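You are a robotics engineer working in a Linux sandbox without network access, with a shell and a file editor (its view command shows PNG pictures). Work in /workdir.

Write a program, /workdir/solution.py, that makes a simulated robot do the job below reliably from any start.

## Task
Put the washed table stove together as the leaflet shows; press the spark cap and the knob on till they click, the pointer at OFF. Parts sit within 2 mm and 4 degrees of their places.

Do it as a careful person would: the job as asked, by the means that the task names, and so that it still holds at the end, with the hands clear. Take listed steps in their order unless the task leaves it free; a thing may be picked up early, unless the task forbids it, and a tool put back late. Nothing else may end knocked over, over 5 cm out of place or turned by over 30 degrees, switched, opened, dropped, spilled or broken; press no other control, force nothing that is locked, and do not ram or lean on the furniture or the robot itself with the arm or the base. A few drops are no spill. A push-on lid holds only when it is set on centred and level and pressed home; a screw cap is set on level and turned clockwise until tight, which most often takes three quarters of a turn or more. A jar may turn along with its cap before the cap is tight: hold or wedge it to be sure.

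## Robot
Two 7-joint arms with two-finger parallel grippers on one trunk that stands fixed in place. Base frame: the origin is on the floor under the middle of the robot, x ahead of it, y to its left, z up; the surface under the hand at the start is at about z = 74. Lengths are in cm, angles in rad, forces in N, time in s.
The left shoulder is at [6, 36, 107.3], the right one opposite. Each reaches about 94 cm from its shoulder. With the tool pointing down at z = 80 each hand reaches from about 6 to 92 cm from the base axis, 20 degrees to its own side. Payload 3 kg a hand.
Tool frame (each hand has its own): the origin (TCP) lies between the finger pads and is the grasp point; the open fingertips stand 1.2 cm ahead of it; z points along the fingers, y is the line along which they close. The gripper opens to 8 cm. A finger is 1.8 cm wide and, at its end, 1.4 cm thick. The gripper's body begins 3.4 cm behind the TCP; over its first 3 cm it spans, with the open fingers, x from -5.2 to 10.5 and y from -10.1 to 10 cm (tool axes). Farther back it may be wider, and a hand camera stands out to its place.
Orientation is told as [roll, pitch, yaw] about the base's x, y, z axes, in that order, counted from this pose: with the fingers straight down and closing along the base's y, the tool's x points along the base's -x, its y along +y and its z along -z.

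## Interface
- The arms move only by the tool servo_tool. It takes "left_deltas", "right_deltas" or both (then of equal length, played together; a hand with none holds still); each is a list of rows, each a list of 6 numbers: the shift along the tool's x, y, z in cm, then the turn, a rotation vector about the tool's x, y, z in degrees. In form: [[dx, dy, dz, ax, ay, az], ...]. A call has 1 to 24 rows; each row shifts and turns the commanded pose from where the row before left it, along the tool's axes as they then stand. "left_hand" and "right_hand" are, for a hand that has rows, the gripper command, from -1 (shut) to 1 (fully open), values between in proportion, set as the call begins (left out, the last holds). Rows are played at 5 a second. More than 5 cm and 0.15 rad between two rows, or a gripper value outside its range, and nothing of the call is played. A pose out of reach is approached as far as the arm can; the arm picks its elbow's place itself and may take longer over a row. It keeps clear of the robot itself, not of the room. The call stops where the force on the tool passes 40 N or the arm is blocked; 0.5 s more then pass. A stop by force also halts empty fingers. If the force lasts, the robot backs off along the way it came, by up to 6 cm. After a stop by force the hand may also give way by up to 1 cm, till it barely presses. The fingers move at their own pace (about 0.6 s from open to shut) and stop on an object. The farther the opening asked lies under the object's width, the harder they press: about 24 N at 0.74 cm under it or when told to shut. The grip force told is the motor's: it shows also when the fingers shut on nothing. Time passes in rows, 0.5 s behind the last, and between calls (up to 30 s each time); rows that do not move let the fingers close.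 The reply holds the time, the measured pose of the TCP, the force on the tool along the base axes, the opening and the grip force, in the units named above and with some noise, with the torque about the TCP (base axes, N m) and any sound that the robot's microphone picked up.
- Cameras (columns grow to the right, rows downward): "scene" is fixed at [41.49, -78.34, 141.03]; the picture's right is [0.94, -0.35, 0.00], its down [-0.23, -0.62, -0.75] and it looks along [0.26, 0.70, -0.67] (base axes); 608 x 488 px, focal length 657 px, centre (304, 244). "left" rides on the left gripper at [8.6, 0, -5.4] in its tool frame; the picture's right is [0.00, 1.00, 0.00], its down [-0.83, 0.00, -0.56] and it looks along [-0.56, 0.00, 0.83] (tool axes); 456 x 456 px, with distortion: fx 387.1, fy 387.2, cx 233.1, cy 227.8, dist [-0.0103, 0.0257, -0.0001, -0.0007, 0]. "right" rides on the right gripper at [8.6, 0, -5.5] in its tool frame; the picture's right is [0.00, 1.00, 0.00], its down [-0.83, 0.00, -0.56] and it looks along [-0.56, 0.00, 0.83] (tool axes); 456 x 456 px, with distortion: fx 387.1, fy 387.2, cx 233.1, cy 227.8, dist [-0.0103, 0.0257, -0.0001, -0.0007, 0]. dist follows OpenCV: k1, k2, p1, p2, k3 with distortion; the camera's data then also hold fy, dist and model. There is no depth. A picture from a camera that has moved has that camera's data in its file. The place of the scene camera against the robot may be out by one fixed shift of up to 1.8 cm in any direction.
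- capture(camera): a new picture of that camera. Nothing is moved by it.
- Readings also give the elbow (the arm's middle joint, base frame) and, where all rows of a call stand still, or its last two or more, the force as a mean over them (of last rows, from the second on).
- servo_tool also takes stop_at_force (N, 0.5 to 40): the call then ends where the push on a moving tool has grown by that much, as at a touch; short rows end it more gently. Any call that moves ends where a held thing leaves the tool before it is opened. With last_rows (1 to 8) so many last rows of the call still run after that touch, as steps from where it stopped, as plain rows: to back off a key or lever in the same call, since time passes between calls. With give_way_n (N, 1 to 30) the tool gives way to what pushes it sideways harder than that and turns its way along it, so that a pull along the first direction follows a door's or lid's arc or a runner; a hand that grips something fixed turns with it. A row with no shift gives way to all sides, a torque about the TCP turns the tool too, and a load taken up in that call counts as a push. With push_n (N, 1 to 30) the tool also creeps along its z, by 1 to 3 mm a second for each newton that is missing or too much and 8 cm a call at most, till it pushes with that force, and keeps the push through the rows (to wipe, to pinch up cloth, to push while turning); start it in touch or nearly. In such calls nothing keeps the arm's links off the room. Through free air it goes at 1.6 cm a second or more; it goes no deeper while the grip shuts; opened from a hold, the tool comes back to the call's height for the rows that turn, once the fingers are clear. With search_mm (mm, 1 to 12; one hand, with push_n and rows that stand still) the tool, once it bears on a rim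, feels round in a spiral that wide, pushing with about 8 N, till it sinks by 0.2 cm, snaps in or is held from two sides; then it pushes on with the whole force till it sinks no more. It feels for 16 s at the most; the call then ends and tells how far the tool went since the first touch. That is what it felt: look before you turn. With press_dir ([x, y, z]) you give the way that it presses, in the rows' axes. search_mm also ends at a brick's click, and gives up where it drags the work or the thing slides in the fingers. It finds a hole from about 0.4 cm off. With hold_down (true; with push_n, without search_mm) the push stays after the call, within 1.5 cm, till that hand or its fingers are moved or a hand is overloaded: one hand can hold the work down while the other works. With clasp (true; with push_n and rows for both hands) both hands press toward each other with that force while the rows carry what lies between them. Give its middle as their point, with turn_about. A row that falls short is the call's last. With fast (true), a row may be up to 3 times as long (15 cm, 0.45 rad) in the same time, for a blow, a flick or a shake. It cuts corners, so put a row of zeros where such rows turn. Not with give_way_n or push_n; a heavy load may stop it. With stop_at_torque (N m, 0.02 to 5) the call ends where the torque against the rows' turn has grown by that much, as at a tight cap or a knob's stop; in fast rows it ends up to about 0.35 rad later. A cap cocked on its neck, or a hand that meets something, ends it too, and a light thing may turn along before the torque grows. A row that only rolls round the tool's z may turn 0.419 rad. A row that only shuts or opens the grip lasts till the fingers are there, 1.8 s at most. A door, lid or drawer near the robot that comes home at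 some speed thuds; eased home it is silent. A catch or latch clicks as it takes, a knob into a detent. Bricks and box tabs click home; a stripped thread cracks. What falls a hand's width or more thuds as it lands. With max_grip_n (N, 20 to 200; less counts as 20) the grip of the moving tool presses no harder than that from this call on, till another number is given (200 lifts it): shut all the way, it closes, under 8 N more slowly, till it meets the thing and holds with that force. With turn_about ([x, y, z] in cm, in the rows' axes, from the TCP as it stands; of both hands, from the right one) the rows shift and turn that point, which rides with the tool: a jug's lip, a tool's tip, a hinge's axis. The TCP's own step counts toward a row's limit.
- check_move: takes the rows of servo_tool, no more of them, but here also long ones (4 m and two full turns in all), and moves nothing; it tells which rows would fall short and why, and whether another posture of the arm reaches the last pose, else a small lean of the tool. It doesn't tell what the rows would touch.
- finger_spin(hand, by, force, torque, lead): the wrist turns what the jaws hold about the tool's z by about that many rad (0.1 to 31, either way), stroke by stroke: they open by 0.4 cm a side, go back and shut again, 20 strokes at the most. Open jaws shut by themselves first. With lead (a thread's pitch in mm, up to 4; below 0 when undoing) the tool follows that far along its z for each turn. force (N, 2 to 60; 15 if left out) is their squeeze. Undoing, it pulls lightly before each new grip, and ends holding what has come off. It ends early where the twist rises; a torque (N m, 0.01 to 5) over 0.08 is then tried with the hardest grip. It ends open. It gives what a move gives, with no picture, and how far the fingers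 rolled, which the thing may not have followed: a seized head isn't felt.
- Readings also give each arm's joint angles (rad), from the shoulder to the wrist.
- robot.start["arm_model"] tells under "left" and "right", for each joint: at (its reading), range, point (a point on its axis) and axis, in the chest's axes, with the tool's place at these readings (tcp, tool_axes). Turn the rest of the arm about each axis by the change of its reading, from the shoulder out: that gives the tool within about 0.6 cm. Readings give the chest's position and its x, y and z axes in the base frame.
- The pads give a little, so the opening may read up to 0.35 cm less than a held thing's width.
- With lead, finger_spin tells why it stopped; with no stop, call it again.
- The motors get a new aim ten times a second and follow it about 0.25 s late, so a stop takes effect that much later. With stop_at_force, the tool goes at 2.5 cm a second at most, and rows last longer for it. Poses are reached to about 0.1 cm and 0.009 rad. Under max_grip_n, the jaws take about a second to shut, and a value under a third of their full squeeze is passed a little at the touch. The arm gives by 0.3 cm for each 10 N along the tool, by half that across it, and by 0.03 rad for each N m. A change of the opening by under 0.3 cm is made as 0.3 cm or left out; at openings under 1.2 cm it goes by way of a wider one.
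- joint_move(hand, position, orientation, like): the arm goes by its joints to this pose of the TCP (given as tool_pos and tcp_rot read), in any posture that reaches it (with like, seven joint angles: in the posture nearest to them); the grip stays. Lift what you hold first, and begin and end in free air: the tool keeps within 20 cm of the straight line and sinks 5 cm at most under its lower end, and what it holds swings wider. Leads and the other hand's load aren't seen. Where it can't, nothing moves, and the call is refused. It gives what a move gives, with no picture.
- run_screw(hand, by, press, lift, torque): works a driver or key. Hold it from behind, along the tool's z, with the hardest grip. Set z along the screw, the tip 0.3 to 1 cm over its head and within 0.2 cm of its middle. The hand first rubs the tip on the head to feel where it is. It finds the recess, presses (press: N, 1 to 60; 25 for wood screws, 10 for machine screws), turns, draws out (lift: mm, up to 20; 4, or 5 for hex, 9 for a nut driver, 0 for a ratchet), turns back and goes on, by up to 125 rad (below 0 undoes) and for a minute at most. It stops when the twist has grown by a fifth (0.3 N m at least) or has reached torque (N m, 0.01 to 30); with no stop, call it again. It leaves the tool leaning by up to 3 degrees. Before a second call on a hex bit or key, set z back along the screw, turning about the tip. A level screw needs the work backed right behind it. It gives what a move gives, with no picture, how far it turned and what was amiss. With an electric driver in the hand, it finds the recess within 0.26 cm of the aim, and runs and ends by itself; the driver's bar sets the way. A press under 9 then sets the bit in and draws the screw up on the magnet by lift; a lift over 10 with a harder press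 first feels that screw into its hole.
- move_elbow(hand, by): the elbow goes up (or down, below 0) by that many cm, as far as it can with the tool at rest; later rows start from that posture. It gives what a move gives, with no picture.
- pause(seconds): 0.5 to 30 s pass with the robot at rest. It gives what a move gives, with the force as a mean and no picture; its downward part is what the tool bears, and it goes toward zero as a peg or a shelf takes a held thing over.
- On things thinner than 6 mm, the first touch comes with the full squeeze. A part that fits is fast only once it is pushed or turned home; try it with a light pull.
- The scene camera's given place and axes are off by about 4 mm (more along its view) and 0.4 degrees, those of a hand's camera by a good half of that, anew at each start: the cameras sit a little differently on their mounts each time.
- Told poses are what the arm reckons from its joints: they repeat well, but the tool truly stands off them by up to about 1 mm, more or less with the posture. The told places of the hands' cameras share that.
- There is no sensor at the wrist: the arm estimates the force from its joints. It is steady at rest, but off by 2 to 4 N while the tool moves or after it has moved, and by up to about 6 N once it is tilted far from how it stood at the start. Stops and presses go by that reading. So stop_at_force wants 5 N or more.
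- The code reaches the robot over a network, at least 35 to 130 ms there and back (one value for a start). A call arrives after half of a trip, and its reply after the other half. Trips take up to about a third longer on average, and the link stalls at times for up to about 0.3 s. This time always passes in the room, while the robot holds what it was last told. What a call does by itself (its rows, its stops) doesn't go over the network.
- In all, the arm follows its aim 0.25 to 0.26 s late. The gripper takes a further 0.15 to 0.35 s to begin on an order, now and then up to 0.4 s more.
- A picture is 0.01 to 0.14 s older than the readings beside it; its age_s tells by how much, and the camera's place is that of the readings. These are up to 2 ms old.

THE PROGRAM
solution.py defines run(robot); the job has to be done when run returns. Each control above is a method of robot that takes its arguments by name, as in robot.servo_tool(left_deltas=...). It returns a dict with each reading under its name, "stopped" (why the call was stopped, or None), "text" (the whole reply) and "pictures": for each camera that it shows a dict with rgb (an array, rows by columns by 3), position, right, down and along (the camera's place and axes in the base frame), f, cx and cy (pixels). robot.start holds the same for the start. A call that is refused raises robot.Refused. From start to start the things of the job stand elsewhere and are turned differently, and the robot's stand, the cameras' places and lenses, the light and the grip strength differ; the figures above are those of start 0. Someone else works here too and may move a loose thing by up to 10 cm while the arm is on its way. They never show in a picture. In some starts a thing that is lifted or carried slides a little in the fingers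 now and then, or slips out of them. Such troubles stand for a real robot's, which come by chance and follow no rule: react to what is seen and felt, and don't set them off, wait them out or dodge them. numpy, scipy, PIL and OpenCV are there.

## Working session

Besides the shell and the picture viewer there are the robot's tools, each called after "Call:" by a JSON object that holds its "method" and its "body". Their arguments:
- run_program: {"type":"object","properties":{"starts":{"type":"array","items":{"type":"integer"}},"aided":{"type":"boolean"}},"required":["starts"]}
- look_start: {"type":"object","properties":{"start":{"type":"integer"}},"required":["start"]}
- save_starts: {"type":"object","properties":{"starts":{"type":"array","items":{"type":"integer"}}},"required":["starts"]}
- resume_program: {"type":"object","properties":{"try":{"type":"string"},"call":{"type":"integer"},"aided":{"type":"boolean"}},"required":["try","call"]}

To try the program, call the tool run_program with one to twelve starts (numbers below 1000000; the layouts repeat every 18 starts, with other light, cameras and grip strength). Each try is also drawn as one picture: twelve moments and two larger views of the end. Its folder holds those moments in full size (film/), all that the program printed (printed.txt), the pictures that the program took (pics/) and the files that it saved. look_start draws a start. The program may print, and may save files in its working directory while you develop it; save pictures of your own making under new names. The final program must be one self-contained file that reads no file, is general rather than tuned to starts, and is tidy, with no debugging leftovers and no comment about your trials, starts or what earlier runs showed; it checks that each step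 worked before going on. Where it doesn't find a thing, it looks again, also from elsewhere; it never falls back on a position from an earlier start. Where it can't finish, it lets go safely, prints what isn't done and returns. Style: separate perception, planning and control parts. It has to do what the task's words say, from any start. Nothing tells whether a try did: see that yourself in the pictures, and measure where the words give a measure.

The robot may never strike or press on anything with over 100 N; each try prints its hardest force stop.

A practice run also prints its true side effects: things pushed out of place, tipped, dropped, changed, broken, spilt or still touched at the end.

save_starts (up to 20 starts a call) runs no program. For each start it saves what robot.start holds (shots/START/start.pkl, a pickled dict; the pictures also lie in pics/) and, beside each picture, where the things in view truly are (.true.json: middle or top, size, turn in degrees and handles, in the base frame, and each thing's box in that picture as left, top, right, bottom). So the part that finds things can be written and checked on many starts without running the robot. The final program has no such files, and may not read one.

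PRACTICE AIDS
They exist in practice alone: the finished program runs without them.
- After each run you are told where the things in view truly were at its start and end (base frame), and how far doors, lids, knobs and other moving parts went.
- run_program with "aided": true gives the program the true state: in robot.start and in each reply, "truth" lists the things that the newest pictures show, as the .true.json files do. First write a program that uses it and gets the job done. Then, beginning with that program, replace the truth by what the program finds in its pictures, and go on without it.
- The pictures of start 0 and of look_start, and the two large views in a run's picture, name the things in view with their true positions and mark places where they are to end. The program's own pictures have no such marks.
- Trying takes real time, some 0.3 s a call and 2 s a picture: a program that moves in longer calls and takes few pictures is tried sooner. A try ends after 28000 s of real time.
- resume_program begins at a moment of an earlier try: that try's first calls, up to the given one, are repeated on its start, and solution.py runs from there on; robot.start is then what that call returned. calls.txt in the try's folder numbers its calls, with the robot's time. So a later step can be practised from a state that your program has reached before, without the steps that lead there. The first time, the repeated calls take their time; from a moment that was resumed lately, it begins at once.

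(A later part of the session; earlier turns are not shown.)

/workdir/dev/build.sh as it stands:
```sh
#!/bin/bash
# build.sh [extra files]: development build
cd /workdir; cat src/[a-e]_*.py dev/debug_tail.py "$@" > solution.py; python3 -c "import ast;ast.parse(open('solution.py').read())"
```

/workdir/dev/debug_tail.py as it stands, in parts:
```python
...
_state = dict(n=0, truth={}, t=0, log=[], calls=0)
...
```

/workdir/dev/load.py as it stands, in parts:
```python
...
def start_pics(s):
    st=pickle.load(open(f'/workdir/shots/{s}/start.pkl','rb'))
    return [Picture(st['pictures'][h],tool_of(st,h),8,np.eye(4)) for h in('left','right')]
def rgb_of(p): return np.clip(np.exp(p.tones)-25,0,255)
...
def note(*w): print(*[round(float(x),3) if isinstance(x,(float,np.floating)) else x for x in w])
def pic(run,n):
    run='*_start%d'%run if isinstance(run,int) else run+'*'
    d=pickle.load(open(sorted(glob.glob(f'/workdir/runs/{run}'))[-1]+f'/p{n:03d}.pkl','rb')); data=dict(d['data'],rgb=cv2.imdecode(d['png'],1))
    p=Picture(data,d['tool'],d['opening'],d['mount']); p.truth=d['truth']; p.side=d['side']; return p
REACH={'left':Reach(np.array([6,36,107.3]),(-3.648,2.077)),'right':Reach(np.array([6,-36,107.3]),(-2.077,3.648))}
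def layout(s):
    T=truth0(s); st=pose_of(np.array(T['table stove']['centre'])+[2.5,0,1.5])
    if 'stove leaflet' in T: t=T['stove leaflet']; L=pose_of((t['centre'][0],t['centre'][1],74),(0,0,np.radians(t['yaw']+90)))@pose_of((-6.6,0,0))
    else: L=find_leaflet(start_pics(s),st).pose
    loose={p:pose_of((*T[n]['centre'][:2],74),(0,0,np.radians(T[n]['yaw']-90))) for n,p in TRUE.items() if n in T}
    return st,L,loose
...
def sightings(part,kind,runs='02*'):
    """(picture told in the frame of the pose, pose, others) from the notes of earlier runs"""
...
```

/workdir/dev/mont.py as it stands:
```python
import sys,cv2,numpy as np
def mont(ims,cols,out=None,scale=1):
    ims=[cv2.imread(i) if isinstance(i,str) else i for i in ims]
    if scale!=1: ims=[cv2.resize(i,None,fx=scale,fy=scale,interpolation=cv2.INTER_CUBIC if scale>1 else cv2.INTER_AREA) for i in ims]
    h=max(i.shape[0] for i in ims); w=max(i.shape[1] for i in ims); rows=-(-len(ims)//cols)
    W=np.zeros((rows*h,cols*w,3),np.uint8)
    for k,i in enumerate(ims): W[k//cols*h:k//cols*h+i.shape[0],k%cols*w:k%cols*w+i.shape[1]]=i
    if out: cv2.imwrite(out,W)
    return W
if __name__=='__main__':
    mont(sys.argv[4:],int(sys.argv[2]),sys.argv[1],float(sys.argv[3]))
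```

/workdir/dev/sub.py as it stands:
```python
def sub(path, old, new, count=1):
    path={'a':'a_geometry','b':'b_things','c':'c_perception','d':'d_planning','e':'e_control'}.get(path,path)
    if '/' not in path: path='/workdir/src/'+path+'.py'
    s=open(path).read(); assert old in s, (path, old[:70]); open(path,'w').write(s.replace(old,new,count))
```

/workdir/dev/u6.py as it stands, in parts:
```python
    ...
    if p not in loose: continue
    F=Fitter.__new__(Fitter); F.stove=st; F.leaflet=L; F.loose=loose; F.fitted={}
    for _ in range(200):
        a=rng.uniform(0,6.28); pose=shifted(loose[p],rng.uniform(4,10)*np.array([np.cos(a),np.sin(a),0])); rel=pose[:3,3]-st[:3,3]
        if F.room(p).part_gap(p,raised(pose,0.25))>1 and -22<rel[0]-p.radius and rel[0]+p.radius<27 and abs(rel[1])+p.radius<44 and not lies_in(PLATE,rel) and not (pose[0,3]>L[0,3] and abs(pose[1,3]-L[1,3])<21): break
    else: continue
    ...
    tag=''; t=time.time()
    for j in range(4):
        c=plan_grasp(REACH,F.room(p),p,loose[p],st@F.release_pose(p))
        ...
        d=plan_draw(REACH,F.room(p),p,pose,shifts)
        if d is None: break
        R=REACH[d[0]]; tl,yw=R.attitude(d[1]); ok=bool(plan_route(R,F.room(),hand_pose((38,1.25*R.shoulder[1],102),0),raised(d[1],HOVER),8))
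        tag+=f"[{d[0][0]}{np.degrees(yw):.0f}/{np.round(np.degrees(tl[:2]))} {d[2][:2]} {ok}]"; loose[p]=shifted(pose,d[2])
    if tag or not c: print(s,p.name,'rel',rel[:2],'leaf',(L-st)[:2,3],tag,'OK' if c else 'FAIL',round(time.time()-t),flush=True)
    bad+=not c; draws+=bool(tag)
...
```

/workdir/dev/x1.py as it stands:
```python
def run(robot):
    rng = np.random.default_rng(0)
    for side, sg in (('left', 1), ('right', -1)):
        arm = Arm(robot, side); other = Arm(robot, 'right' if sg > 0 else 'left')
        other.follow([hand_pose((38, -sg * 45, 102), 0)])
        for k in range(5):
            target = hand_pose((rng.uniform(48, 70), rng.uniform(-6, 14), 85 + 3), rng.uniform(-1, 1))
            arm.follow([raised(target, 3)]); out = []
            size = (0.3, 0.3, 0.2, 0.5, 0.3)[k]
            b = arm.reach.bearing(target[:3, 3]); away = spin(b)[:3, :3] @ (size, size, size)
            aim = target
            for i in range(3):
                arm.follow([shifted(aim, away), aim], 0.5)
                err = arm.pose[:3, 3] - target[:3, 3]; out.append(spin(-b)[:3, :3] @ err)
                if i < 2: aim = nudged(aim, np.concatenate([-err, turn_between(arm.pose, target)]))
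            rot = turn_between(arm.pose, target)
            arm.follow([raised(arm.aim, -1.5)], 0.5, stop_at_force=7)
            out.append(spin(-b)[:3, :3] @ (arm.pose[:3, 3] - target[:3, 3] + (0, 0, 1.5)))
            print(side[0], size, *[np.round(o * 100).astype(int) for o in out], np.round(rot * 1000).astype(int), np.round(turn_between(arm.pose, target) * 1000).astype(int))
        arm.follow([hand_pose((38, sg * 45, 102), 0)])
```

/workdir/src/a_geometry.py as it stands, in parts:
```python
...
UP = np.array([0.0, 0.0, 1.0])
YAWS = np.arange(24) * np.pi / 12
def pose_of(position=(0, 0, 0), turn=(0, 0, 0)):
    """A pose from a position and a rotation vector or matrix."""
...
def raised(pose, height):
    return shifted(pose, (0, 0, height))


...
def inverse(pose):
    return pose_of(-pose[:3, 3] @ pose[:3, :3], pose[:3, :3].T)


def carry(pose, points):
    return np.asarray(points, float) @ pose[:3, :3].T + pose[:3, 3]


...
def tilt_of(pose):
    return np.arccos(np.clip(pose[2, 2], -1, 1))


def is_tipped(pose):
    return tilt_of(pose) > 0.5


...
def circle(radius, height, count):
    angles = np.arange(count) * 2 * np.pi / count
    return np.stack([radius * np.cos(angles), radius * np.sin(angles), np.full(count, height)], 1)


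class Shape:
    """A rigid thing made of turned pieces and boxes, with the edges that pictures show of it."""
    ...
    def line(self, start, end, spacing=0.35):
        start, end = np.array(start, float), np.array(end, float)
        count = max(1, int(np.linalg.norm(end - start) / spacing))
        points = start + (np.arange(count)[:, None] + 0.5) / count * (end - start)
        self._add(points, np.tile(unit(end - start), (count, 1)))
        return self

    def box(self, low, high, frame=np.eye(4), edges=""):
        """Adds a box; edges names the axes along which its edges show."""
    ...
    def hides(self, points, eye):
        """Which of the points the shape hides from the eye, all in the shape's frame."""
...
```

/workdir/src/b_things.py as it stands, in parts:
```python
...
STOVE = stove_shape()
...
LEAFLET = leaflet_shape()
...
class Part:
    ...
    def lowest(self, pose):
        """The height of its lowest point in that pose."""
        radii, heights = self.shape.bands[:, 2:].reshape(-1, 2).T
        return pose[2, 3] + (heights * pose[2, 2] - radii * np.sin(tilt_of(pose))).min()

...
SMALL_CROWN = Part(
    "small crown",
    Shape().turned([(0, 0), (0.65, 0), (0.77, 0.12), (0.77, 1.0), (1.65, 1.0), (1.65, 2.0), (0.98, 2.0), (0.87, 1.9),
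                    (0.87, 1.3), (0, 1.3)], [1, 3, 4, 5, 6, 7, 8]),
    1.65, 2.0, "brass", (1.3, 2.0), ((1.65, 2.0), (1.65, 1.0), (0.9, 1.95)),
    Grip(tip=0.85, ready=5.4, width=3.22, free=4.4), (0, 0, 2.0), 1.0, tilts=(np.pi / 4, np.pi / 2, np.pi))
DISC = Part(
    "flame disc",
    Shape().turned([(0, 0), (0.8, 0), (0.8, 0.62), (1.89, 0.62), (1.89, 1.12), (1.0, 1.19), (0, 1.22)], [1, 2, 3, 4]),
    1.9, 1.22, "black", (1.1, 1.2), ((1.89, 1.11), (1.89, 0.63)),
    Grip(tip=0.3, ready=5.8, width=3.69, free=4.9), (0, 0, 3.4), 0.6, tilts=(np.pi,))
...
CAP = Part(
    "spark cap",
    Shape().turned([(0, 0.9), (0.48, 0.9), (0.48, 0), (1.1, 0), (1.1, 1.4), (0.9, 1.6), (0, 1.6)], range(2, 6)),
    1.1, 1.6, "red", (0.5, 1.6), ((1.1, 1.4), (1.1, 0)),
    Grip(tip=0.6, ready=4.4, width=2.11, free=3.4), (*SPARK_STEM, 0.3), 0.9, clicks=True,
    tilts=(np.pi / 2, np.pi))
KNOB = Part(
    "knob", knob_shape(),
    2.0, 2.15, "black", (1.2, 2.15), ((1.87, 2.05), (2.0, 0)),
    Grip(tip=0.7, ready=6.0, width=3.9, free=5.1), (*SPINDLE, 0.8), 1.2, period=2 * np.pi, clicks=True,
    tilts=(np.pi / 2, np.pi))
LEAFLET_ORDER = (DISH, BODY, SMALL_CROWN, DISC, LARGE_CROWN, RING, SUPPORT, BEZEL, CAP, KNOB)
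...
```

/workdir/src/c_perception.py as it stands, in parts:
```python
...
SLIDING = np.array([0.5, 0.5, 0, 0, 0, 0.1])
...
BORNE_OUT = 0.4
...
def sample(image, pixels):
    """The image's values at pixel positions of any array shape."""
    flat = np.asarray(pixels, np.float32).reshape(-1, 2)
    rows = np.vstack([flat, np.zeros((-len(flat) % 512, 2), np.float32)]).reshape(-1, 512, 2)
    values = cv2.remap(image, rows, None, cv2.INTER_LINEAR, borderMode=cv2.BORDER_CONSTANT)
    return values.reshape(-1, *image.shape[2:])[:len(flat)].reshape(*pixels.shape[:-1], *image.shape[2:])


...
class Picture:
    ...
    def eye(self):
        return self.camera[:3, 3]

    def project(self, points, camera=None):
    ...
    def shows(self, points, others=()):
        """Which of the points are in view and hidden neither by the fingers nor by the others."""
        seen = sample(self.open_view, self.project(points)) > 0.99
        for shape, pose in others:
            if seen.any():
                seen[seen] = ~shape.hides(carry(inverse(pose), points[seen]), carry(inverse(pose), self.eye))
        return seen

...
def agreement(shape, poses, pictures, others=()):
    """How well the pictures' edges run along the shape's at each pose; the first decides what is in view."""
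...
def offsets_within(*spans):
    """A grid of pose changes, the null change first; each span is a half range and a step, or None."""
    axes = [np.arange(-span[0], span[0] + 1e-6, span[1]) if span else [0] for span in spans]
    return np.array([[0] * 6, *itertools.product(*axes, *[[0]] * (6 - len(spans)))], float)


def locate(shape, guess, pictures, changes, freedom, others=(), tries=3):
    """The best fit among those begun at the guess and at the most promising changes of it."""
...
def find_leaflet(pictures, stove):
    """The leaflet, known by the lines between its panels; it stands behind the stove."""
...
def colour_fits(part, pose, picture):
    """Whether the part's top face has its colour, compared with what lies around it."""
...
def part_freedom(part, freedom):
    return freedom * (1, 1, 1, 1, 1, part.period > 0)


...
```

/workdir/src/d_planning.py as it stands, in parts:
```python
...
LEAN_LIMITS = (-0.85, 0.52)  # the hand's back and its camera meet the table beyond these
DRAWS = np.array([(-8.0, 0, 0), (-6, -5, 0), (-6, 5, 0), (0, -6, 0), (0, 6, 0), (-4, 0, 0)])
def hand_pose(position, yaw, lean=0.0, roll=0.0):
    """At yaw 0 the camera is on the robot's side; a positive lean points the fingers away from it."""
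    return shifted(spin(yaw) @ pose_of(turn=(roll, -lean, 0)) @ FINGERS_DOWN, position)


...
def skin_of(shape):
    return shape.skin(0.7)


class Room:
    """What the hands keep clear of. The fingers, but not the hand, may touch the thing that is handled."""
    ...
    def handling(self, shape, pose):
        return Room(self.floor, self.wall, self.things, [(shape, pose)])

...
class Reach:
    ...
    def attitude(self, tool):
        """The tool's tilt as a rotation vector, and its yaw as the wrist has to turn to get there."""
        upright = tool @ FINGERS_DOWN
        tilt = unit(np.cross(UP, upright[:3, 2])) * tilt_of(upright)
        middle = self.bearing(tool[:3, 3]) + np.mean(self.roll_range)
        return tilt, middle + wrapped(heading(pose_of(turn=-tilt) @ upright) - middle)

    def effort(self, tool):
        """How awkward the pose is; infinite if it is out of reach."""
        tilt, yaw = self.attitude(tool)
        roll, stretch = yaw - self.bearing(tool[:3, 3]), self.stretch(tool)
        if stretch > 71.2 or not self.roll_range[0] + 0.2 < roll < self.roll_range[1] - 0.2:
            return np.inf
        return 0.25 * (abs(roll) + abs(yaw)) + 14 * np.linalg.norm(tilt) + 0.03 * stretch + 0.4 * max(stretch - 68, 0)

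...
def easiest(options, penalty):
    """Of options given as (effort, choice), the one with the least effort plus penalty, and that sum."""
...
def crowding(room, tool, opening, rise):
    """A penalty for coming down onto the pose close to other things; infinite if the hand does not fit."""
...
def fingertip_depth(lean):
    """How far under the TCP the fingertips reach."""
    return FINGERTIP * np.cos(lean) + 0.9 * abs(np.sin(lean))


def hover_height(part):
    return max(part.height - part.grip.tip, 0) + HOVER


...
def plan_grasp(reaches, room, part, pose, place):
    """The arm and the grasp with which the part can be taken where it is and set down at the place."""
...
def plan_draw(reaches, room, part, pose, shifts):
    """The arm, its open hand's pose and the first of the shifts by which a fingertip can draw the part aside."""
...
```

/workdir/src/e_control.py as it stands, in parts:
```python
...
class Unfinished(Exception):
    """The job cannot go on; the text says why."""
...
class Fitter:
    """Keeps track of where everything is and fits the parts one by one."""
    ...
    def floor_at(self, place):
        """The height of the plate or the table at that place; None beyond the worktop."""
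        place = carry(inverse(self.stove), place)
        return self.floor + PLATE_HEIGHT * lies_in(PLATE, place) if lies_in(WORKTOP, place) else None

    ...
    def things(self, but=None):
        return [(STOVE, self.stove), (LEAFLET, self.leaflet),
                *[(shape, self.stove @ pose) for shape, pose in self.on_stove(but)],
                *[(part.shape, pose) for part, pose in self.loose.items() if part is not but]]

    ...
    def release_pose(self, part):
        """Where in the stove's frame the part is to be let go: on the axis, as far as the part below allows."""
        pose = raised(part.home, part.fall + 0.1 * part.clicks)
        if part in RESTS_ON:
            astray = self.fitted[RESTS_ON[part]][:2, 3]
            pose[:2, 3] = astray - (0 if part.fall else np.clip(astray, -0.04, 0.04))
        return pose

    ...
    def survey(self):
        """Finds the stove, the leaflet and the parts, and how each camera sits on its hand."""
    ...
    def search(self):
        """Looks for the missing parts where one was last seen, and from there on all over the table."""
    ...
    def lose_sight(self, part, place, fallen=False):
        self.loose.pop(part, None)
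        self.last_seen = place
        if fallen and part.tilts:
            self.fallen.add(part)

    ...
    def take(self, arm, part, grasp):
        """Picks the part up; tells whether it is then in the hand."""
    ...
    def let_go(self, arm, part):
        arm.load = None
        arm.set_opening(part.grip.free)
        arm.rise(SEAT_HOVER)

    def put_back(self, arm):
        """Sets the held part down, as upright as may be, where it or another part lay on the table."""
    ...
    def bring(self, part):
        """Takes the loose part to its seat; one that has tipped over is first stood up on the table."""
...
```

View /workdir/dev/m1.png

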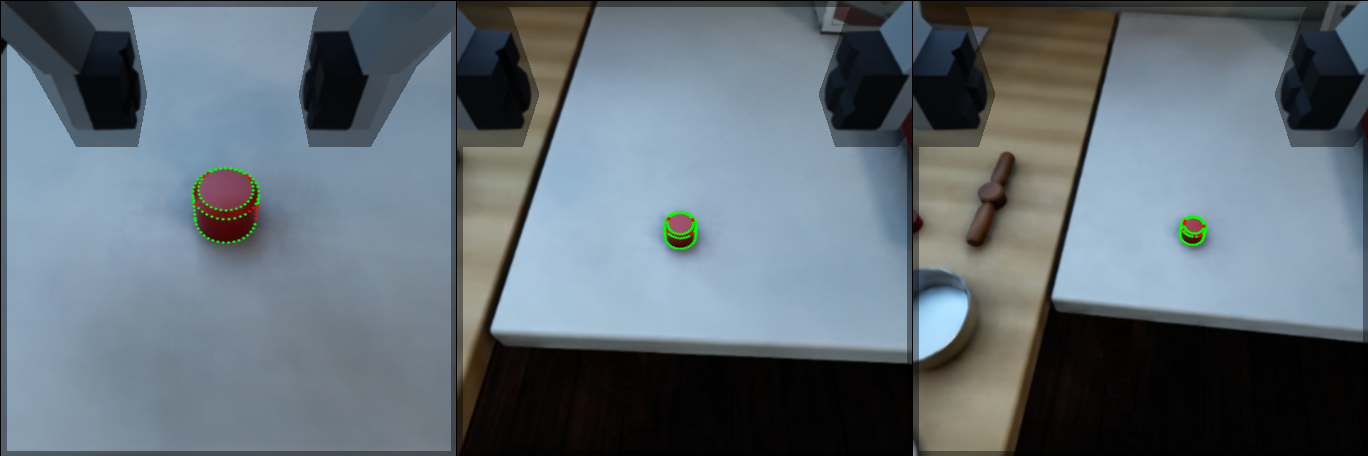

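Call:
{"method": "save_starts", "body": {"starts": [100,101,102,103,104,105,106,107,108,109,110,111,112,113,114,115,116,117,118,119]}}

```text
shots/100: start.pkl, pics/000_scene.true.json, pics/000_right.true.json, pics/000_left.true.json
shots/101: start.pkl, pics/000_scene.true.json, pics/000_right.true.json, pics/000_left.true.json
shots/102: start.pkl, pics/000_scene.true.json, pics/000_right.true.json, pics/000_left.true.json
shots/103: start.pkl, pics/000_scene.true.json, pics/000_right.true.json, pics/000_left.true.json
shots/104: start.pkl, pics/000_scene.true.json, pics/000_right.true.json, pics/000_left.true.json
shots/105: start.pkl, pics/000_scene.true.json, pics/000_right.true.json, pics/000_left.true.json
shots/106: start.pkl, pics/000_scene.true.json, pics/000_right.true.json, pics/000_left.true.json
shots/107: start.pkl, pics/000_scene.true.json, pics/000_right.true.json, pics/000_left.true.json
shots/108: start.pkl, pics/000_scene.true.json, pics/000_right.true.json, pics/000_left.true.json
shots/109: start.pkl, pics/000_scene.true.json, pics/000_right.true.json, pics/000_left.true.json
shots/110: start.pkl, pics/000_scene.true.json, pics/000_right.true.json, pics/000_left.true.json
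shots/111: start.pkl, pics/000_scene.true.json, pics/000_right.true.json, pics/000_left.true.json
shots/112: start.pkl, pics/000_scene.true.json, pics/000_right.true.json, pics/000_left.true.json
shots/113: start.pkl, pics/000_scene.true.json, pics/000_right.true.json, pics/000_left.true.json
shots/114: start.pkl, pics/000_scene.true.json, pics/000_right.true.json, pics/000_left.true.json
shots/115: start.pkl, pics/000_scene.true.json, pics/000_right.true.json, pics/000_left.true.json
shots/116: start.pkl, pics/000_scene.true.json, pics/000_right.true.json, pics/000_left.true.json
shots/117: start.pkl, pics/000_scene.true.json, pics/000_right.true.json, pics/000_left.true.json
shots/118: start.pkl, pics/000_scene.true.json, pics/000_right.true.json, pics/000_left.true.json
shots/119: start.pkl, pics/000_scene.true.json, pics/000_right.true.json, pics/000_left.true.json
```

```bash
cd /workdir; ls shots | wc -l; ls shots | tr '\n' ' '; cat dev/v3.py | head -60
```

```text
38
0 1 10 100 101 102 103 104 105 106 107 108 109 11 110 111 112 113 114 115 116 117 118 119 12 13 14 15 16 17 2 3 4 5 6 7 8 9 from load import *
log=pickle.load(open('/workdir/runs/019_start47/log.pkl','rb'))
for e in log:
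    if 285<=e['call']<=322 or e['call']>=338:
        R=REACH[e['side']]; tl,yw=R.attitude(e['pose'])
        k=e['truth'].get('stove knob')
        print(e['call'],round(e['t']),e['side'][0],e['pose'][:3,3],np.round(np.degrees(tl)),round(np.degrees(yw)),e['force'],e['joints'],k and k['centre'])
ims=[]
for n in (58,59,61,64):
    p=pic('019_start47',n); t=p.truth['stove knob']; pose=pose_of((*t['centre'][:2],74.1),(0,0,np.radians(t['yaw']-90)))
    ims.append(draw(p,[(KNOB.shape,pose)]))
cv2.imwrite('m1.png',np.vstack([np.hstack(ims[:2]),np.hstack(ims[2:])]))
```

```bash
cd /workdir/dev; cat > y2.py <<'E'
from load import *
import collections
rows=collections.defaultdict(list)
def stats(part,pose,p,others=()):
    def tone(pts):
        pts=carry(pose,pts); seen=p.shows(pts,others)
        return sample(p.tones,p.project(pts[seen])) if seen.sum()>5 else None
    f=tone(circle(*part.face,32)); a=tone(circle(part.radius+1.2,0,32))
    sk=skin_of(part.shape); pts=carry(pose,sk); seen=p.shows(pts,others)&~part.shape.hides(sk,carry(inverse(pose),p.eye))
    if f is None or a is None or seen.sum()<8: return None
    w=sample(p.tones,p.project(pts[seen]))
    m=np.median(f,0); wm=np.median(w,0); am=np.median(a,0)
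    return dict(rg=m[0]-m[1],rb=m[0]-m[2],gb=m[1]-m[2],dark=(np.percentile(a,75,axis=0)-m).mean(),wrg=np.percentile(w[:,0]-w[:,1],65),wrb=np.median(w[:,0]-w[:,2]),wgb=np.median(w[:,1]-w[:,2]),wdark=(np.percentile(a,75,axis=0)-wm).mean(),arg=am[0]-am[1],arb=am[0]-am[2],ok=colour_fits(part,pose,p))
for s in sorted(int(x) for x in os.listdir('/workdir/shots')):
    st,L,loose=layout(s); oth=[(STOVE,st)]
    for p in start_pics(s):
        for part,pose in loose.items():
            if p.shows(carry(pose,circle(part.radius,part.height/2,12)),oth).mean()>0.9 and np.linalg.norm(p.eye-pose[:3,3])<60:
                f=locate(part.shape,pose,[p],offsets_within((0.75,0.15),(0.75,0.15)),part_freedom(part,SLIDING),oth)
                r=stats(part,f.pose,p,oth)
                if r and f.backing>0.35: rows[part.name].append(dict(r,s=s,kind='far',b=f.backing))
for part in LEAFLET_ORDER:
    for p,pose in sightings(part,'standing'):
        r=stats(part,pose,p)
        if r: rows[part.name].append(dict(r,s=-1,kind='near',b=1))
pickle.dump(dict(rows),open('col.pkl','wb'))
for n,R in rows.items():
    print(n,len(R),'fail',[(r['s'],r['kind']) for r in R if not r['ok']])
    print('   '+'  '.join(f"{k} {min(r[k] for r in R):.2f}..{max(r[k] for r in R):.2f}" for k in('rg','rb','gb','dark','wrg','wrb','wgb','wdark','arb')))
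E
time python3 y2.py
```

```text
small crown 43 fail []
   rg -0.09..0.36  rb 0.56..1.50  gb 0.57..1.14  dark 0.09..1.08  wrg 0.02..0.35  wrb 0.54..1.08  wgb 0.42..0.82  wdark 0.34..0.99  arb -0.25..0.15
flame disc 38 fail []
   rg -0.29..-0.01  rb -0.57..-0.07  gb -0.29..-0.03  dark 0.88..1.61  wrg -0.17..-0.03  wrb -0.41..-0.10  wgb -0.21..-0.05  wdark 0.84..1.45  arb -0.28..-0.06
flame ring 26 fail []
   rg -0.30..-0.13  rb -0.57..-0.27  gb -0.27..-0.13  dark 0.77..1.32  wrg -0.20..-0.02  wrb -0.43..-0.17  wgb -0.20..-0.09  wdark 0.77..1.16  arb -0.26..-0.03
pan support 44 fail []
   rg -0.25..0.05  rb -0.45..0.01  gb -0.21..0.01  dark 0.88..1.49  wrg -0.13..0.03  wrb -0.28..0.01  wgb -0.12..0.02  wdark 0.64..1.15  arb -0.46..0.05
spark cap 52 fail [(-1, 'near'), (-1, 'near'), (-1, 'near'), (-1, 'near'), (-1, 'near'), (-1, 'near'), (-1, 'near'), (-1, 'near'), (-1, 'near'), (-1, 'near'), (-1, 'near'), (-1, 'near')]
   rg 0.49..1.39  rb 0.28..1.52  gb -0.29..0.14  dark 0.37..1.12  wrg 0.58..1.17  wrb 0.15..0.97  wgb -0.16..0.05  wdark 0.47..0.85  arb -0.24..0.10
spill dish 49 fail []
   rg -0.37..-0.17  rb -0.88..-0.60  gb -0.54..-0.40  dark 0.73..0.99  wrg -0.19..-0.06  wrb -0.71..-0.38  wgb -0.48..-0.28  wdark 0.77..1.02  arb -0.10..0.25
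large crown 29 fail []
   rg 0.27..0.39  rb 1.02..1.50  gb 0.70..1.14  dark 0.73..0.90  wrg 0.21..0.33  wrb 0.55..0.91  wgb 0.34..0.63  wdark 0.63..0.85  arb -0.15..0.18
bezel 49 fail []
   rg -0.00..0.15  rb 0.06..0.35  gb 0.05..0.19  dark 0.03..0.72  wrg -0.01..0.15  wrb -0.00..0.29  wgb 0.02..0.16  wdark 0.07..0.72  arb -0.06..0.53
knob 54 fail []
   rg -0.18..0.08  rb -0.37..0.21  gb -0.19..0.13  dark 0.58..1.55  wrg -0.04..0.13  wrb -0.22..0.21  wgb -0.10..0.14  wdark 0.60..1.28  arb -0.19..0.30
burner body 28 fail []
   rg -0.13..0.03  rb -0.25..0.10  gb -0.13..0.08  dark 0.07..0.45  wrg -0.10..0.04  wrb -0.23..0.05  wgb -0.12..0.05  wdark 0.22..0.50  arb -0.09..0.13
real	0m19.796s
user	0m19.200s
sys	0m0.524s
```

```bash
cd /workdir/dev; cat sub.py; cat > p7.py <<'E'
from sub import sub
sub('c','''    colour = ("red" if red - green > 0.55 and green - blue < 0.3 else
              "brass" if red - blue > 0.5 else
              "blue" if blue - red > 0.35 else "plain")''','''    colour = ("brass" if green - blue > 0.35 else
              "red" if red - green > 0.28 else
              "blue" if blue - red > 0.3 else "plain")''')
sub('c','''    return found.pose if found.backing > BORNE_OUT and colour_fits(part, found.pose, picture) else None''',
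'''    return found.pose if found.backing > (BORNE_OUT if colour_fits(part, found.pose, picture) else 0.7) else None''')
E
python3 p7.py; python3 y2.py | grep fail
cat > y3.py <<'E'
from load import *
for s,rel in((9,(21.3,-30.7)),(9,(20.46,-32.93)),(0,(23,-34)),(13,(23.5,-33))):
    st,L,loose=layout(s); p=KNOB
    F=Fitter.__new__(Fitter); F.stove=st; F.leaflet=L; F.fitted={q:q.home for q in LEAFLET_ORDER[:9]}
    pose=pose_of((st[0,3]+rel[0],st[1,3]+rel[1],74)); F.loose={p:pose}
    room=F.room(p); print(s,'stove',st[:3,3],'knob',pose[:3,3],'leaf',L[:3,3],'wall',room.wall,'real',st[0,3]+28.95)
    shifts=[sh for sh in DRAWS if F.floor_at(pose[:3,3]+1.5*sh)==F.floor_at(pose[:3,3])]; print(len(shifts))
    for w in (room.wall,st[0,3]+28.9):
        room.wall=w
        d=plan_draw(REACH,room,p,pose,shifts); g=plan_grasp(REACH,room,p,pose,st@F.release_pose(p))
        print(w,d and (d[0],REACH[d[0]].attitude(d[1]),d[2]),g and REACH[g[0]].attitude(pose@g[1]))
E
python3 y3.py
```

```text
def sub(path, old, new, count=1):
    path={'a':'a_geometry','b':'b_things','c':'c_perception','d':'d_planning','e':'e_control'}.get(path,path)
    if '/' not in path: path='/workdir/src/'+path+'.py'
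    s=open(path).read(); assert old in s, (path, old[:70]); open(path,'w').write(s.replace(old,new,count))
small crown 43 fail []
flame disc 38 fail []
flame ring 26 fail []
pan support 44 fail []
spark cap 52 fail []
spill dish 49 fail []
large crown 29 fail []
bezel 49 fail []
knob 54 fail []
burner body 28 fail []
9 stove [66.  6. 79.] knob [ 87.3 -24.7  74. ] leaf [78.3 -0.3 74. ] wall 91.20000000000002 real 94.95
6
91.20000000000002 None None
94.9 ('right', (array([ 0.6,  0. , -0. ]), np.float64(1.5707963267948966)), array([-8.,  0.,  0.])) None
9 stove [66.  6. 79.] knob [ 86.46 -26.93  74.  ] leaf [78.3 -0.3 74. ] wall 91.20000000000002 real 94.95
6
91.20000000000002 None None
94.9 ('right', (array([0., 0., 0.]), np.float64(1.8325957145940455)), array([-8.,  0.,  0.])) None
0 stove [71. -4. 79.] knob [ 94. -38.  74.] leaf [ 84.8 -12.   74. ] wall 97.70000000000002 real 99.95
6
97.70000000000002 None None
99.9 None None
13 stove [61. 11. 79.] knob [ 84.5 -22.   74. ] leaf [74.1   4.23 74.  ] wall 87.00402054167398 real 89.95
6
87.00402054167398 None None
89.9 ('right', (array([0., 0., 0.]), np.float64(-0.26179938779915024)), array([-6., -5.,  0.])) None
```

```bash
cd /workdir/dev; cat > y4.py <<'E'
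from load import *
ims=[]
for run,s in (('021_start49',49),('021_start52',52),('021_start47',47)):
    st,L,loose=layout(s)
    for n in (7,14):
        p=pic(run,n); im=(255*(rgb_of(p)/255.)**0.7).astype(np.uint8)[:,:,::-1].copy()
        for dx,c in ((28.95,(0,255,0)),):
            for y in np.arange(-60,60,3.):
                u=p.project(np.array([[st[0,3]+dx,st[1,3]+y,74]]))[0]; cv2.circle(im,tuple(np.round(u[:2]*16).astype(int)),16,c,-1,cv2.LINE_AA,4)
        ims.append(im[::-1,::-1])
cv2.imwrite('m1.png',np.vstack([np.hstack(ims[0::2]),np.hstack(ims[1::2])]))
E
python3 y4.py
```

```text
Traceback (most recent call last):
  File "/workdir/dev/y4.py", line 4, in <module>
    st,L,loose=layout(s)
               ~~~~~~^^^
  File "/workdir/dev/load.py", line 38, in layout
    else: L=find_leaflet(start_pics(s),st).pose
                         ~~~~~~~~~~^^^
  File "/workdir/dev/load.py", line 14, in start_pics
    st=pickle.load(open(f'/workdir/shots/{s}/start.pkl','rb'))
                   ~~~~^^^^^^^^^^^^^^^^^^^^^^^^^^^^^^^^^^^^^^
FileNotFoundError: [Errno 2] No such file or directory: '/workdir/shots/52/start.pkl'
```

View /workdir/dev/m1.png

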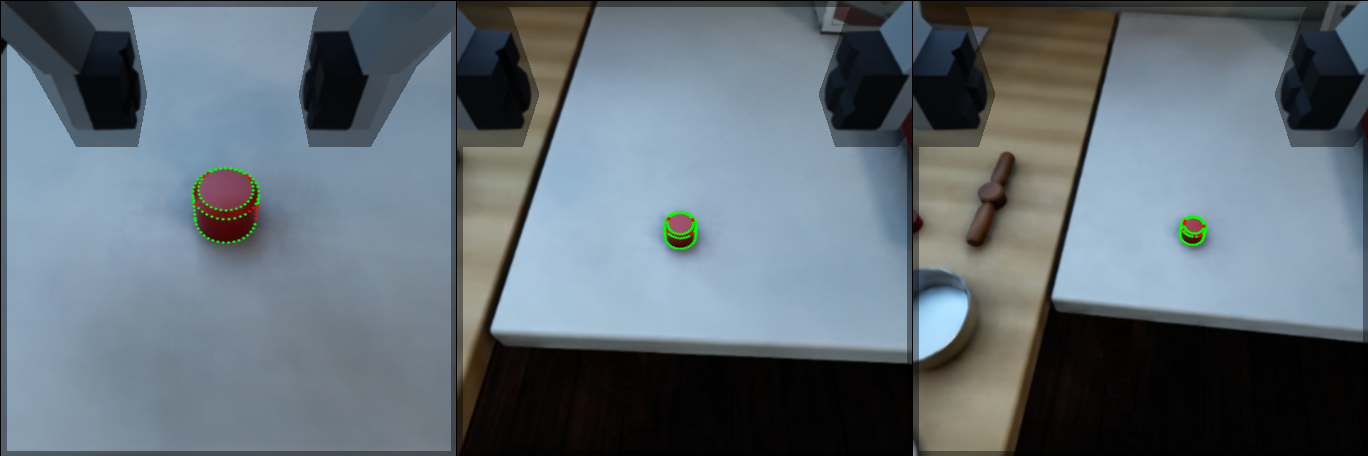

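```bash
cd /workdir/dev; sed -i 's/layout(s)$/layout(s%18)/' y4.py; python3 y4.py && echo done
```

```text
done
```

View /workdir/dev/m1.png

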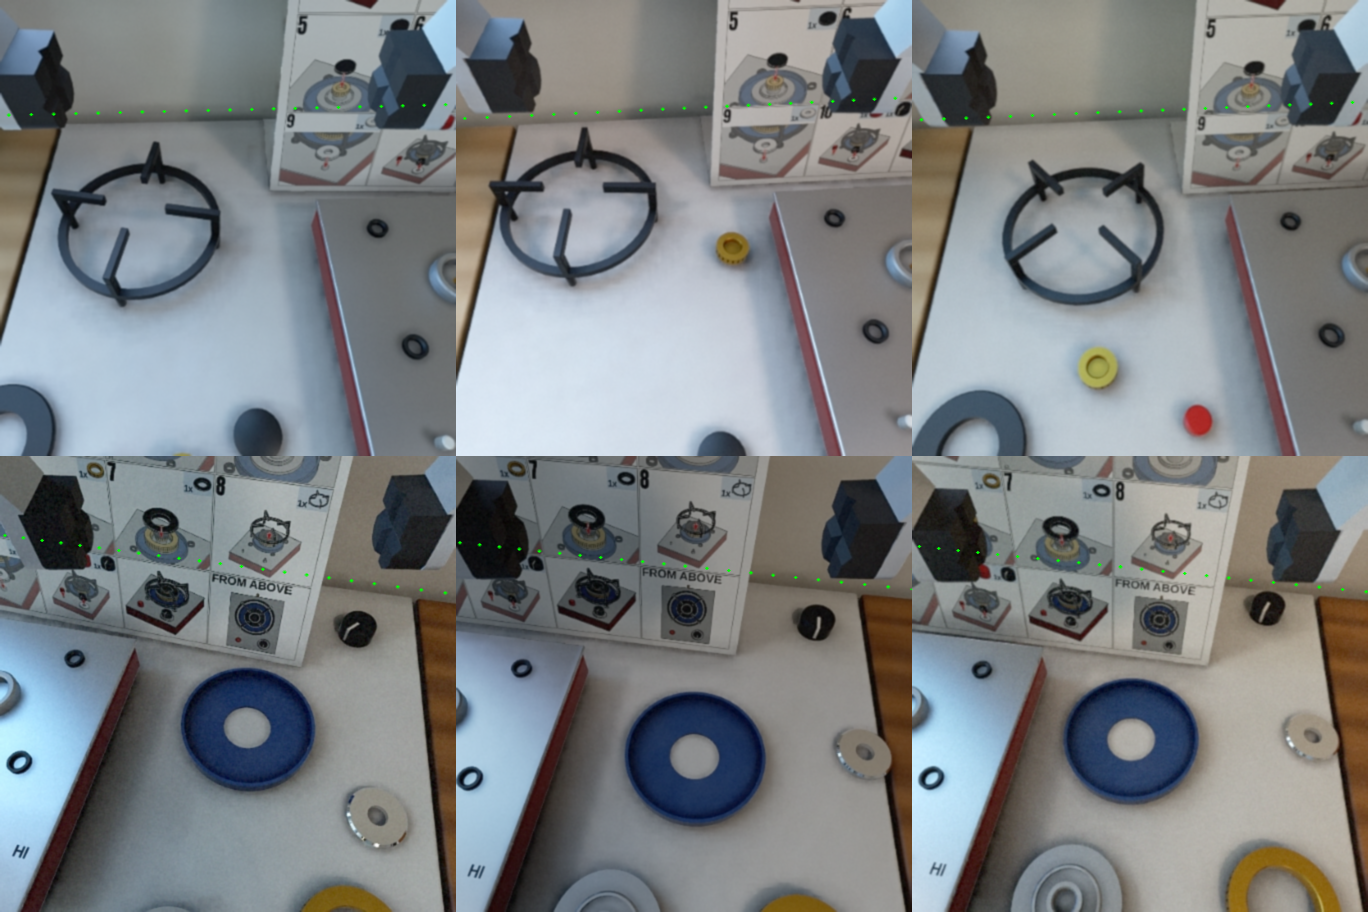

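```bash
cd /workdir/dev; cat > p8.py <<'E'
from sub import sub
sub('b','''# In the leaflet's frame: the wall may begin right behind it, with a window sill to the left.
WALL = 12.9
SILL = Shape().box((8.2, 0, 21), (8.9, 65, 27)).box((8.9, 0, 21), (WALL, 65, 21.5))
''','''LEAFLET_DEPTH = 12.9
# In the leaflet's frame: a window sill stands out from the wall to the left of it.
SILL = Shape().box((8.2, 0, 21), (8.9, 65, 27)).box((8.9, 0, 21), (LEAFLET_DEPTH, 65, 21.5))
FAR_EDGE = Shape().line((0, -40, 0), (0, 40, 0), spacing=0.5)
WALL_GAP = 1.6  # between the worktop's far edge and the wall
''')
sub('c','''def colour_fits(''','''def find_far_edge(pictures, leaflet, others):
    """The x at which the worktop ends, or at least the one up to which the leaflet stands on it."""
    poses = [pose_of(leaflet[:3, 3] + (LEAFLET_DEPTH + x, 0, 0)) for x in np.arange(-0.5, 6, 0.1)]
    scores = agreement(FAR_EDGE, poses, pictures, others)
    note("edge", poses[scores.argmax()][0, 3], scores.max())
    return poses[scores.argmax() if scores.max() > 0.15 else 0][0, 3]


def colour_fits(''')
sub('e','''        self.stove = self.leaflet = None
''','''        self.stove = self.leaflet = self.wall = None
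''')
sub('e','''        front = pose_of(self.leaflet[:3, 3])
        wall = max([front[0, 3] + WALL] + [pose[0, 3] + part.radius for part, pose in self.loose.items()])
        return Room(self.floor, wall, self.things(but) + [(SILL, front)])
''','''        return Room(self.floor, self.wall, self.things(but) + [(SILL, pose_of(self.leaflet[:3, 3]))])
''')
sub('e','''        self.leaflet = find_leaflet(pictures, self.stove).pose
''','''        self.leaflet = find_leaflet(pictures, self.stove).pose
        self.wall = self.leaflet[0, 3] + LEAFLET_DEPTH
''')
sub('e','''        self.last_seen = carry(self.stove, (-19, 3, 0))
''','''        self.wall = self.far_edge = find_far_edge(wide, self.leaflet, self.things())
        self.last_seen = carry(self.stove, (-19, 3, 0))
''')
sub('e','self.stove = self.leaflet = self.wall = None','self.stove = self.leaflet = None\n        self.far_edge = self.wall = None  # where the worktop ends, and the x that the hands stay short of')
sub('e','''        if choice is None:
            raise Unfinished(f"no hand can get at the {part.name}")
''','''        if choice is None:
            if self.wall > self.far_edge:
                raise Unfinished(f"no hand can get at the {part.name}")
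            self.wall += WALL_GAP
            return
''')
sub('d','for size in (0.3, 0.45, 0.6, 0.75) for','for size in (0.3, 0.45, 0.6, 0.67, 0.75) for')
E
python3 p8.py; cat > y5.py <<'E'
from load import *
for d in sorted(glob.glob('/workdir/runs/02*')):
    run=os.path.basename(d); s=int(run.split('start')[1]); st,L,loose=layout(s%18)
    try: pics=[pic(run,n) for n in range(7,16)]
    except Exception as e: continue
    pics=[p for p in pics if p.eye[2]>104]
    oth=[(STOVE,st),(LEAFLET,L)]+[(p.shape,q) for p,q in loose.items()]
    print(run,len(pics),round(find_far_edge(pics,L,oth)-st[0,3],2),round(L[0,3]+12.9-st[0,3],2))
E
python3 y5.py
```

```text
edge 93.304 0.917
020_start38 3 27.3 25.8
edge 98.204 0.82
020_start39 4 27.2 26.4
edge 98.201 0.874
020_start40 4 27.2 27.1
edge 88.204 0.856
020_start41 4 27.2 25.6
edge 97.904 0.811
020_start43 4 26.9 25.6
edge 93.0 0.901
020_start45 4 27.0 25.2
edge 88.001 0.841
020_start48 4 27.0 26.6
edge 93.1 0.829
020_start52 4 27.1 26.6
edge 98.001 0.756
020_start53 4 27.0 26.2
edge 97.901 0.915
020_start65 4 26.9 25.8
edge 93.001 0.789
021_start42 4 27.0 25.3
edge 98.201 0.796
021_start47 4 27.2 25.8
edge 87.901 0.855
021_start48 4 26.9 26.6
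edge 87.904 0.752
021_start49 4 26.9 26.0
edge 93.0 0.874
021_start52 4 27.0 26.6
```

```bash
cd /workdir/dev; python3 - <<'E'
s=open('u6.py').read()
s=s.replace("F.fitted={}\n","F.fitted={}; F.wall=F.far_edge=st[0,3]+27\n")
s=s.replace("abs(rel[1])+p.radius<44","abs(rel[1])+p.radius<42").replace("range(4):","range(5):")
s=s.replace("if d is None: break","if d is None:\n            if F.wall>F.far_edge: break\n            F.wall+=WALL_GAP; tag+='W'; continue")
s=s.replace("'rel',rel[:2]","'x',st[0,3],'rel',rel[:2]")
open('u6.py','w').write(s)
E
(timeout 500 python3 u6.py 3 200 k > /tmp/a.txt &) ; timeout 500 python3 u6.py 4 200 k > /tmp/b.txt; sleep 15; cat /tmp/a.txt /tmp/b.txt | grep -E "FAIL|bad|False|W"
```

```text
13 knob x 61.0 rel [ 23.95 -31.63] leaf [13.1  -6.77] W FAIL 9
12 knob x 61.0 rel [ 24.33 -31.54] leaf [13.7  -7.42] W FAIL 8
12 knob x 61.0 rel [ 24.96 -31.44] leaf [13.7  -7.42] W FAIL 7
9 knob x 66.0 rel [ 23.89 -32.84] leaf [12.3 -6.3] W[r-0/[ -0. -17.] [-6. -5.] True] OK 5
0 knob x 71.0 rel [ 20.71 -32.3 ] leaf [13.8 -8. ] W FAIL 3
7 knob x 71.0 rel [ 18.9  -33.27] leaf [12.7  -9.23] W[r45/[ 21. -37.] [-8.  0.] True] OK 4
bad 0 draws 37 of 200
```

```bash
cd /workdir/dev; cat > hook_tip.py <<'E'


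def _tip(self, part):
    global righting_lean
    pose, room = self.loose[part], self.room(part)
    middle, options = carry(pose, (part.height + part.grip.tip) / 2 * UP), []
    yaws = YAWS if not 0.5 < tilt_of(pose) < 3 else np.arctan2(pose[1, 2], pose[0, 2]) + np.array([0, np.pi])
    for side, yaw, (lean, then) in itertools.product(self.reaches, yaws, (LEAN_LIMITS, LEAN_LIMITS[::-1])):
        tool = hand_pose(middle, yaw, lean)
        tool = raised(tool, max(part.lowest(pose) + 0.2 + fingertip_depth(lean) - middle[2], 0))
        in_hand = inverse(tool) @ pose
        options.append((self.reaches[side].effort(tool) + 50 * (np.pi - tilt_of(hand_pose(0, 0, then) @ in_hand)), (side, inverse(in_hand), then)))
    around = room.handling(part.shape, pose)
    choice = easiest(options, lambda c: crowding(around, pose @ c[1], part.grip.ready, hover_height(part)))[0]
    note("SABOTAGE", part.name, choice and (choice[0], self.reaches[choice[0]].attitude(pose @ choice[1])))
    if not choice: return
    arm = self.arms[choice[0]]
    if self.take(arm, part, choice[1]):
        keep = righting_lean; righting_lean = lambda in_hand: choice[2]
        try: self.put_back(arm)
        finally: righting_lean = keep
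        self.lose_sight(part, arm.pose[:3, 3], fallen=True)
    if self.missing: self.search()
    note("TIPPED", part.name, part.middle(self.loose[part]), tilt_of(self.loose[part]), [t for n, t in _state['truth'].items() if n.split()[-1] == part.name.split()[-1] and ('small' in n) == (part in (SMALL_CROWN, DISC))])


def _assemble(self):
    self.survey()
    if self.missing: self.search()
    for part, times in _TIPS:
        try:
            for _ in range(times):
                _tip(self, part)
            for _ in range(8):
                if self.missing: self.search()
                elif is_tipped(self.loose[part]): self.bring(part)
                else: break
            note("RIGHTED", part.name, part in self.loose and tilt_of(self.loose[part]))
        except Unfinished as e:
            note("UNFINISHED", e)
            for a in self.arms.values():
                if a.load: self.let_go(a, a.load[0])
            for p in self.missing: self.fitted[p] = p.home
Fitter.assemble = _assemble
_TIPS = ((SMALL_CROWN, 1), (CAP, 1), (KNOB, 1))
E
cd ..; bash dev/build.sh dev/hook_tip.py
```

```text
(no output)
```

Call:
{"method": "run_program", "body": {"starts": [6,2], "aided": true}}

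```text
start 6: the program ran to its end; ended at 238 s after 107 calls; force stops 0; side effects: none; picture: runs/023_start6/film.png
truly, at the start (base frame, cm): blue spill dish middle [68.9, -20.8, 74.7], turned -97.0 degrees; burner body middle [54.6, -19.5, 75.4], turned -68.0 degrees; small brass crown middle [56.8, 18.5, 75.0], turned -86.0 degrees; small flame disc middle [50.2, 16.7, 74.6], turned -138.0 degrees; large brass crown middle [52.6, -32.6, 74.7], turned -69.0 degrees; black flame ring middle [54.6, 28.7, 74.5], turned -73.0 degrees; pan support middle [73.2, 26.7, 77.0], turned -14.0 degrees; chrome bezel middle [63.2, -39.5, 74.3], turned -144.0 degrees; stove knob middle [73.7, -35.3, 75.1], turned 82.0 degrees; red spark cap middle [46.6, 0.6, 74.8], turned 19.0 degrees; table stove middle [63.5, 1.0, 77.5], turned -90.0 degrees; stove leaflet middle [85.0, -10.3, 88.7], turned -89.0 degrees; coconut cham-cham middle [56.8, -57.3, 75.5], turned -180.0 degrees; steel katori bowl middle [42.8, -53.5, 75.4], turned 90.0 degrees; press handle middle [54.8, 49.3, 74.8], turned -180.0 degrees; sweets plate middle [56.8, -60.0, 74.8], turned 90.0 degrees
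truly, at the end (base frame, cm): blue spill dish middle [68.9, -20.8, 74.7], turned -97.0 degrees; burner body middle [54.6, -19.5, 75.4], turned -68.0 degrees; small brass crown middle [56.9, 18.5, 75.0], turned -86.0 degrees; small flame disc middle [50.2, 16.7, 74.6], turned -138.0 degrees; large brass crown middle [52.6, -32.6, 74.7], turned -69.0 degrees; black flame ring middle [54.6, 28.7, 74.5], turned -73.0 degrees; pan support middle [73.2, 26.7, 77.0], turned -14.0 degrees; chrome bezel middle [63.2, -39.5, 74.3], turned -144.0 degrees; stove knob middle [73.7, -35.2, 75.1], turned 82.0 degrees; red spark cap middle [56.8, 18.4, 76.8], turned -56.0 degrees; steel katori bowl middle [42.8, -53.5, 75.4], turned 90.0 degrees; table stove middle [63.5, 1.0, 77.5], turned -90.0 degrees; steel katori bowl middle [42.8, -64.5, 75.4], turned 90.0 degrees; coconut cham-cham middle [56.8, -57.3, 75.5], turned -180.0 degrees; sweets plate middle [56.8, -60.0, 74.8], turned 90.0 degrees; coconut cham-cham middle [56.8, -62.8, 75.5], turned -180.0 degrees
Not done: spill dish (not fitted); burner body (not fitted); flame disc (not fitted); large crown (not fitted); flame ring (not fitted); pan support (not fitted); bezel (not fitted); spark cap (not fitted); knob (not clicked)

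start 2: the program ran to its end; ended at 280 s after 126 calls; force stops 0; side effects: none; picture: runs/023_start2/film.png
truly, at the start (base frame, cm): blue spill dish middle [68.8, -24.5, 74.7], turned -95.0 degrees; burner body middle [52.8, -24.6, 75.4], turned -177.0 degrees; small brass crown middle [63.7, 11.3, 75.0], turned 64.0 degrees; small flame disc middle [52.8, 12.2, 74.6], turned -124.0 degrees; large brass crown middle [54.7, -38.7, 74.7], turned 96.0 degrees; black flame ring middle [50.2, 28.3, 74.5], turned -130.0 degrees; pan support middle [68.9, 28.7, 77.0], turned -20.0 degrees; chrome bezel middle [81.4, -40.7, 74.3], turned 92.0 degrees; stove knob middle [73.0, -36.2, 75.1], turned 12.0 degrees; red spark cap middle [46.4, 4.3, 74.8], turned -104.0 degrees; table stove middle [63.5, -4.0, 77.5], turned -90.0 degrees; stove leaflet middle [85.5, -12.1, 88.7], turned -88.0 degrees
truly, at the end (base frame, cm): blue spill dish middle [68.8, -24.5, 74.7], turned -95.0 degrees; burner body middle [52.8, -24.6, 75.4], turned -177.0 degrees; small brass crown middle [63.7, 11.2, 75.0], turned 64.0 degrees; small flame disc middle [52.8, 12.2, 74.6], turned -124.0 degrees; large brass crown middle [54.7, -38.7, 74.7], turned 96.0 degrees; black flame ring middle [50.2, 28.3, 74.5], turned -130.0 degrees; pan support middle [68.9, 28.7, 77.0], turned -20.0 degrees; chrome bezel middle [81.4, -40.7, 74.3], turned 92.0 degrees; stove knob middle [74.4, -35.6, 75.1], turned 137.0 degrees; red spark cap middle [63.7, 11.3, 76.8], turned 167.0 degrees; dough roll middle [31.3, 45.3, 76.4], turned -90.0 degrees; steel noodle bowl middle [41.8, 45.3, 75.4], turned -90.0 degrees; steel barrel middle [39.8, 54.8, 76.6], turned -90.0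 degrees; dough saucer middle [31.3, 45.3, 74.6], turned 90.0 degrees; wooden piston middle [30.8, 54.8, 75.6], turned -90.0 degrees; table stove middle [63.5, -4.0, 77.5], turned -90.0 degrees
Not done: spill dish (not fitted); burner body (not fitted); flame disc (not fitted); large crown (not fitted); flame ring (not fitted); pan support (not fitted); bezel (not fitted); spark cap (not fitted); knob (not clicked)
```

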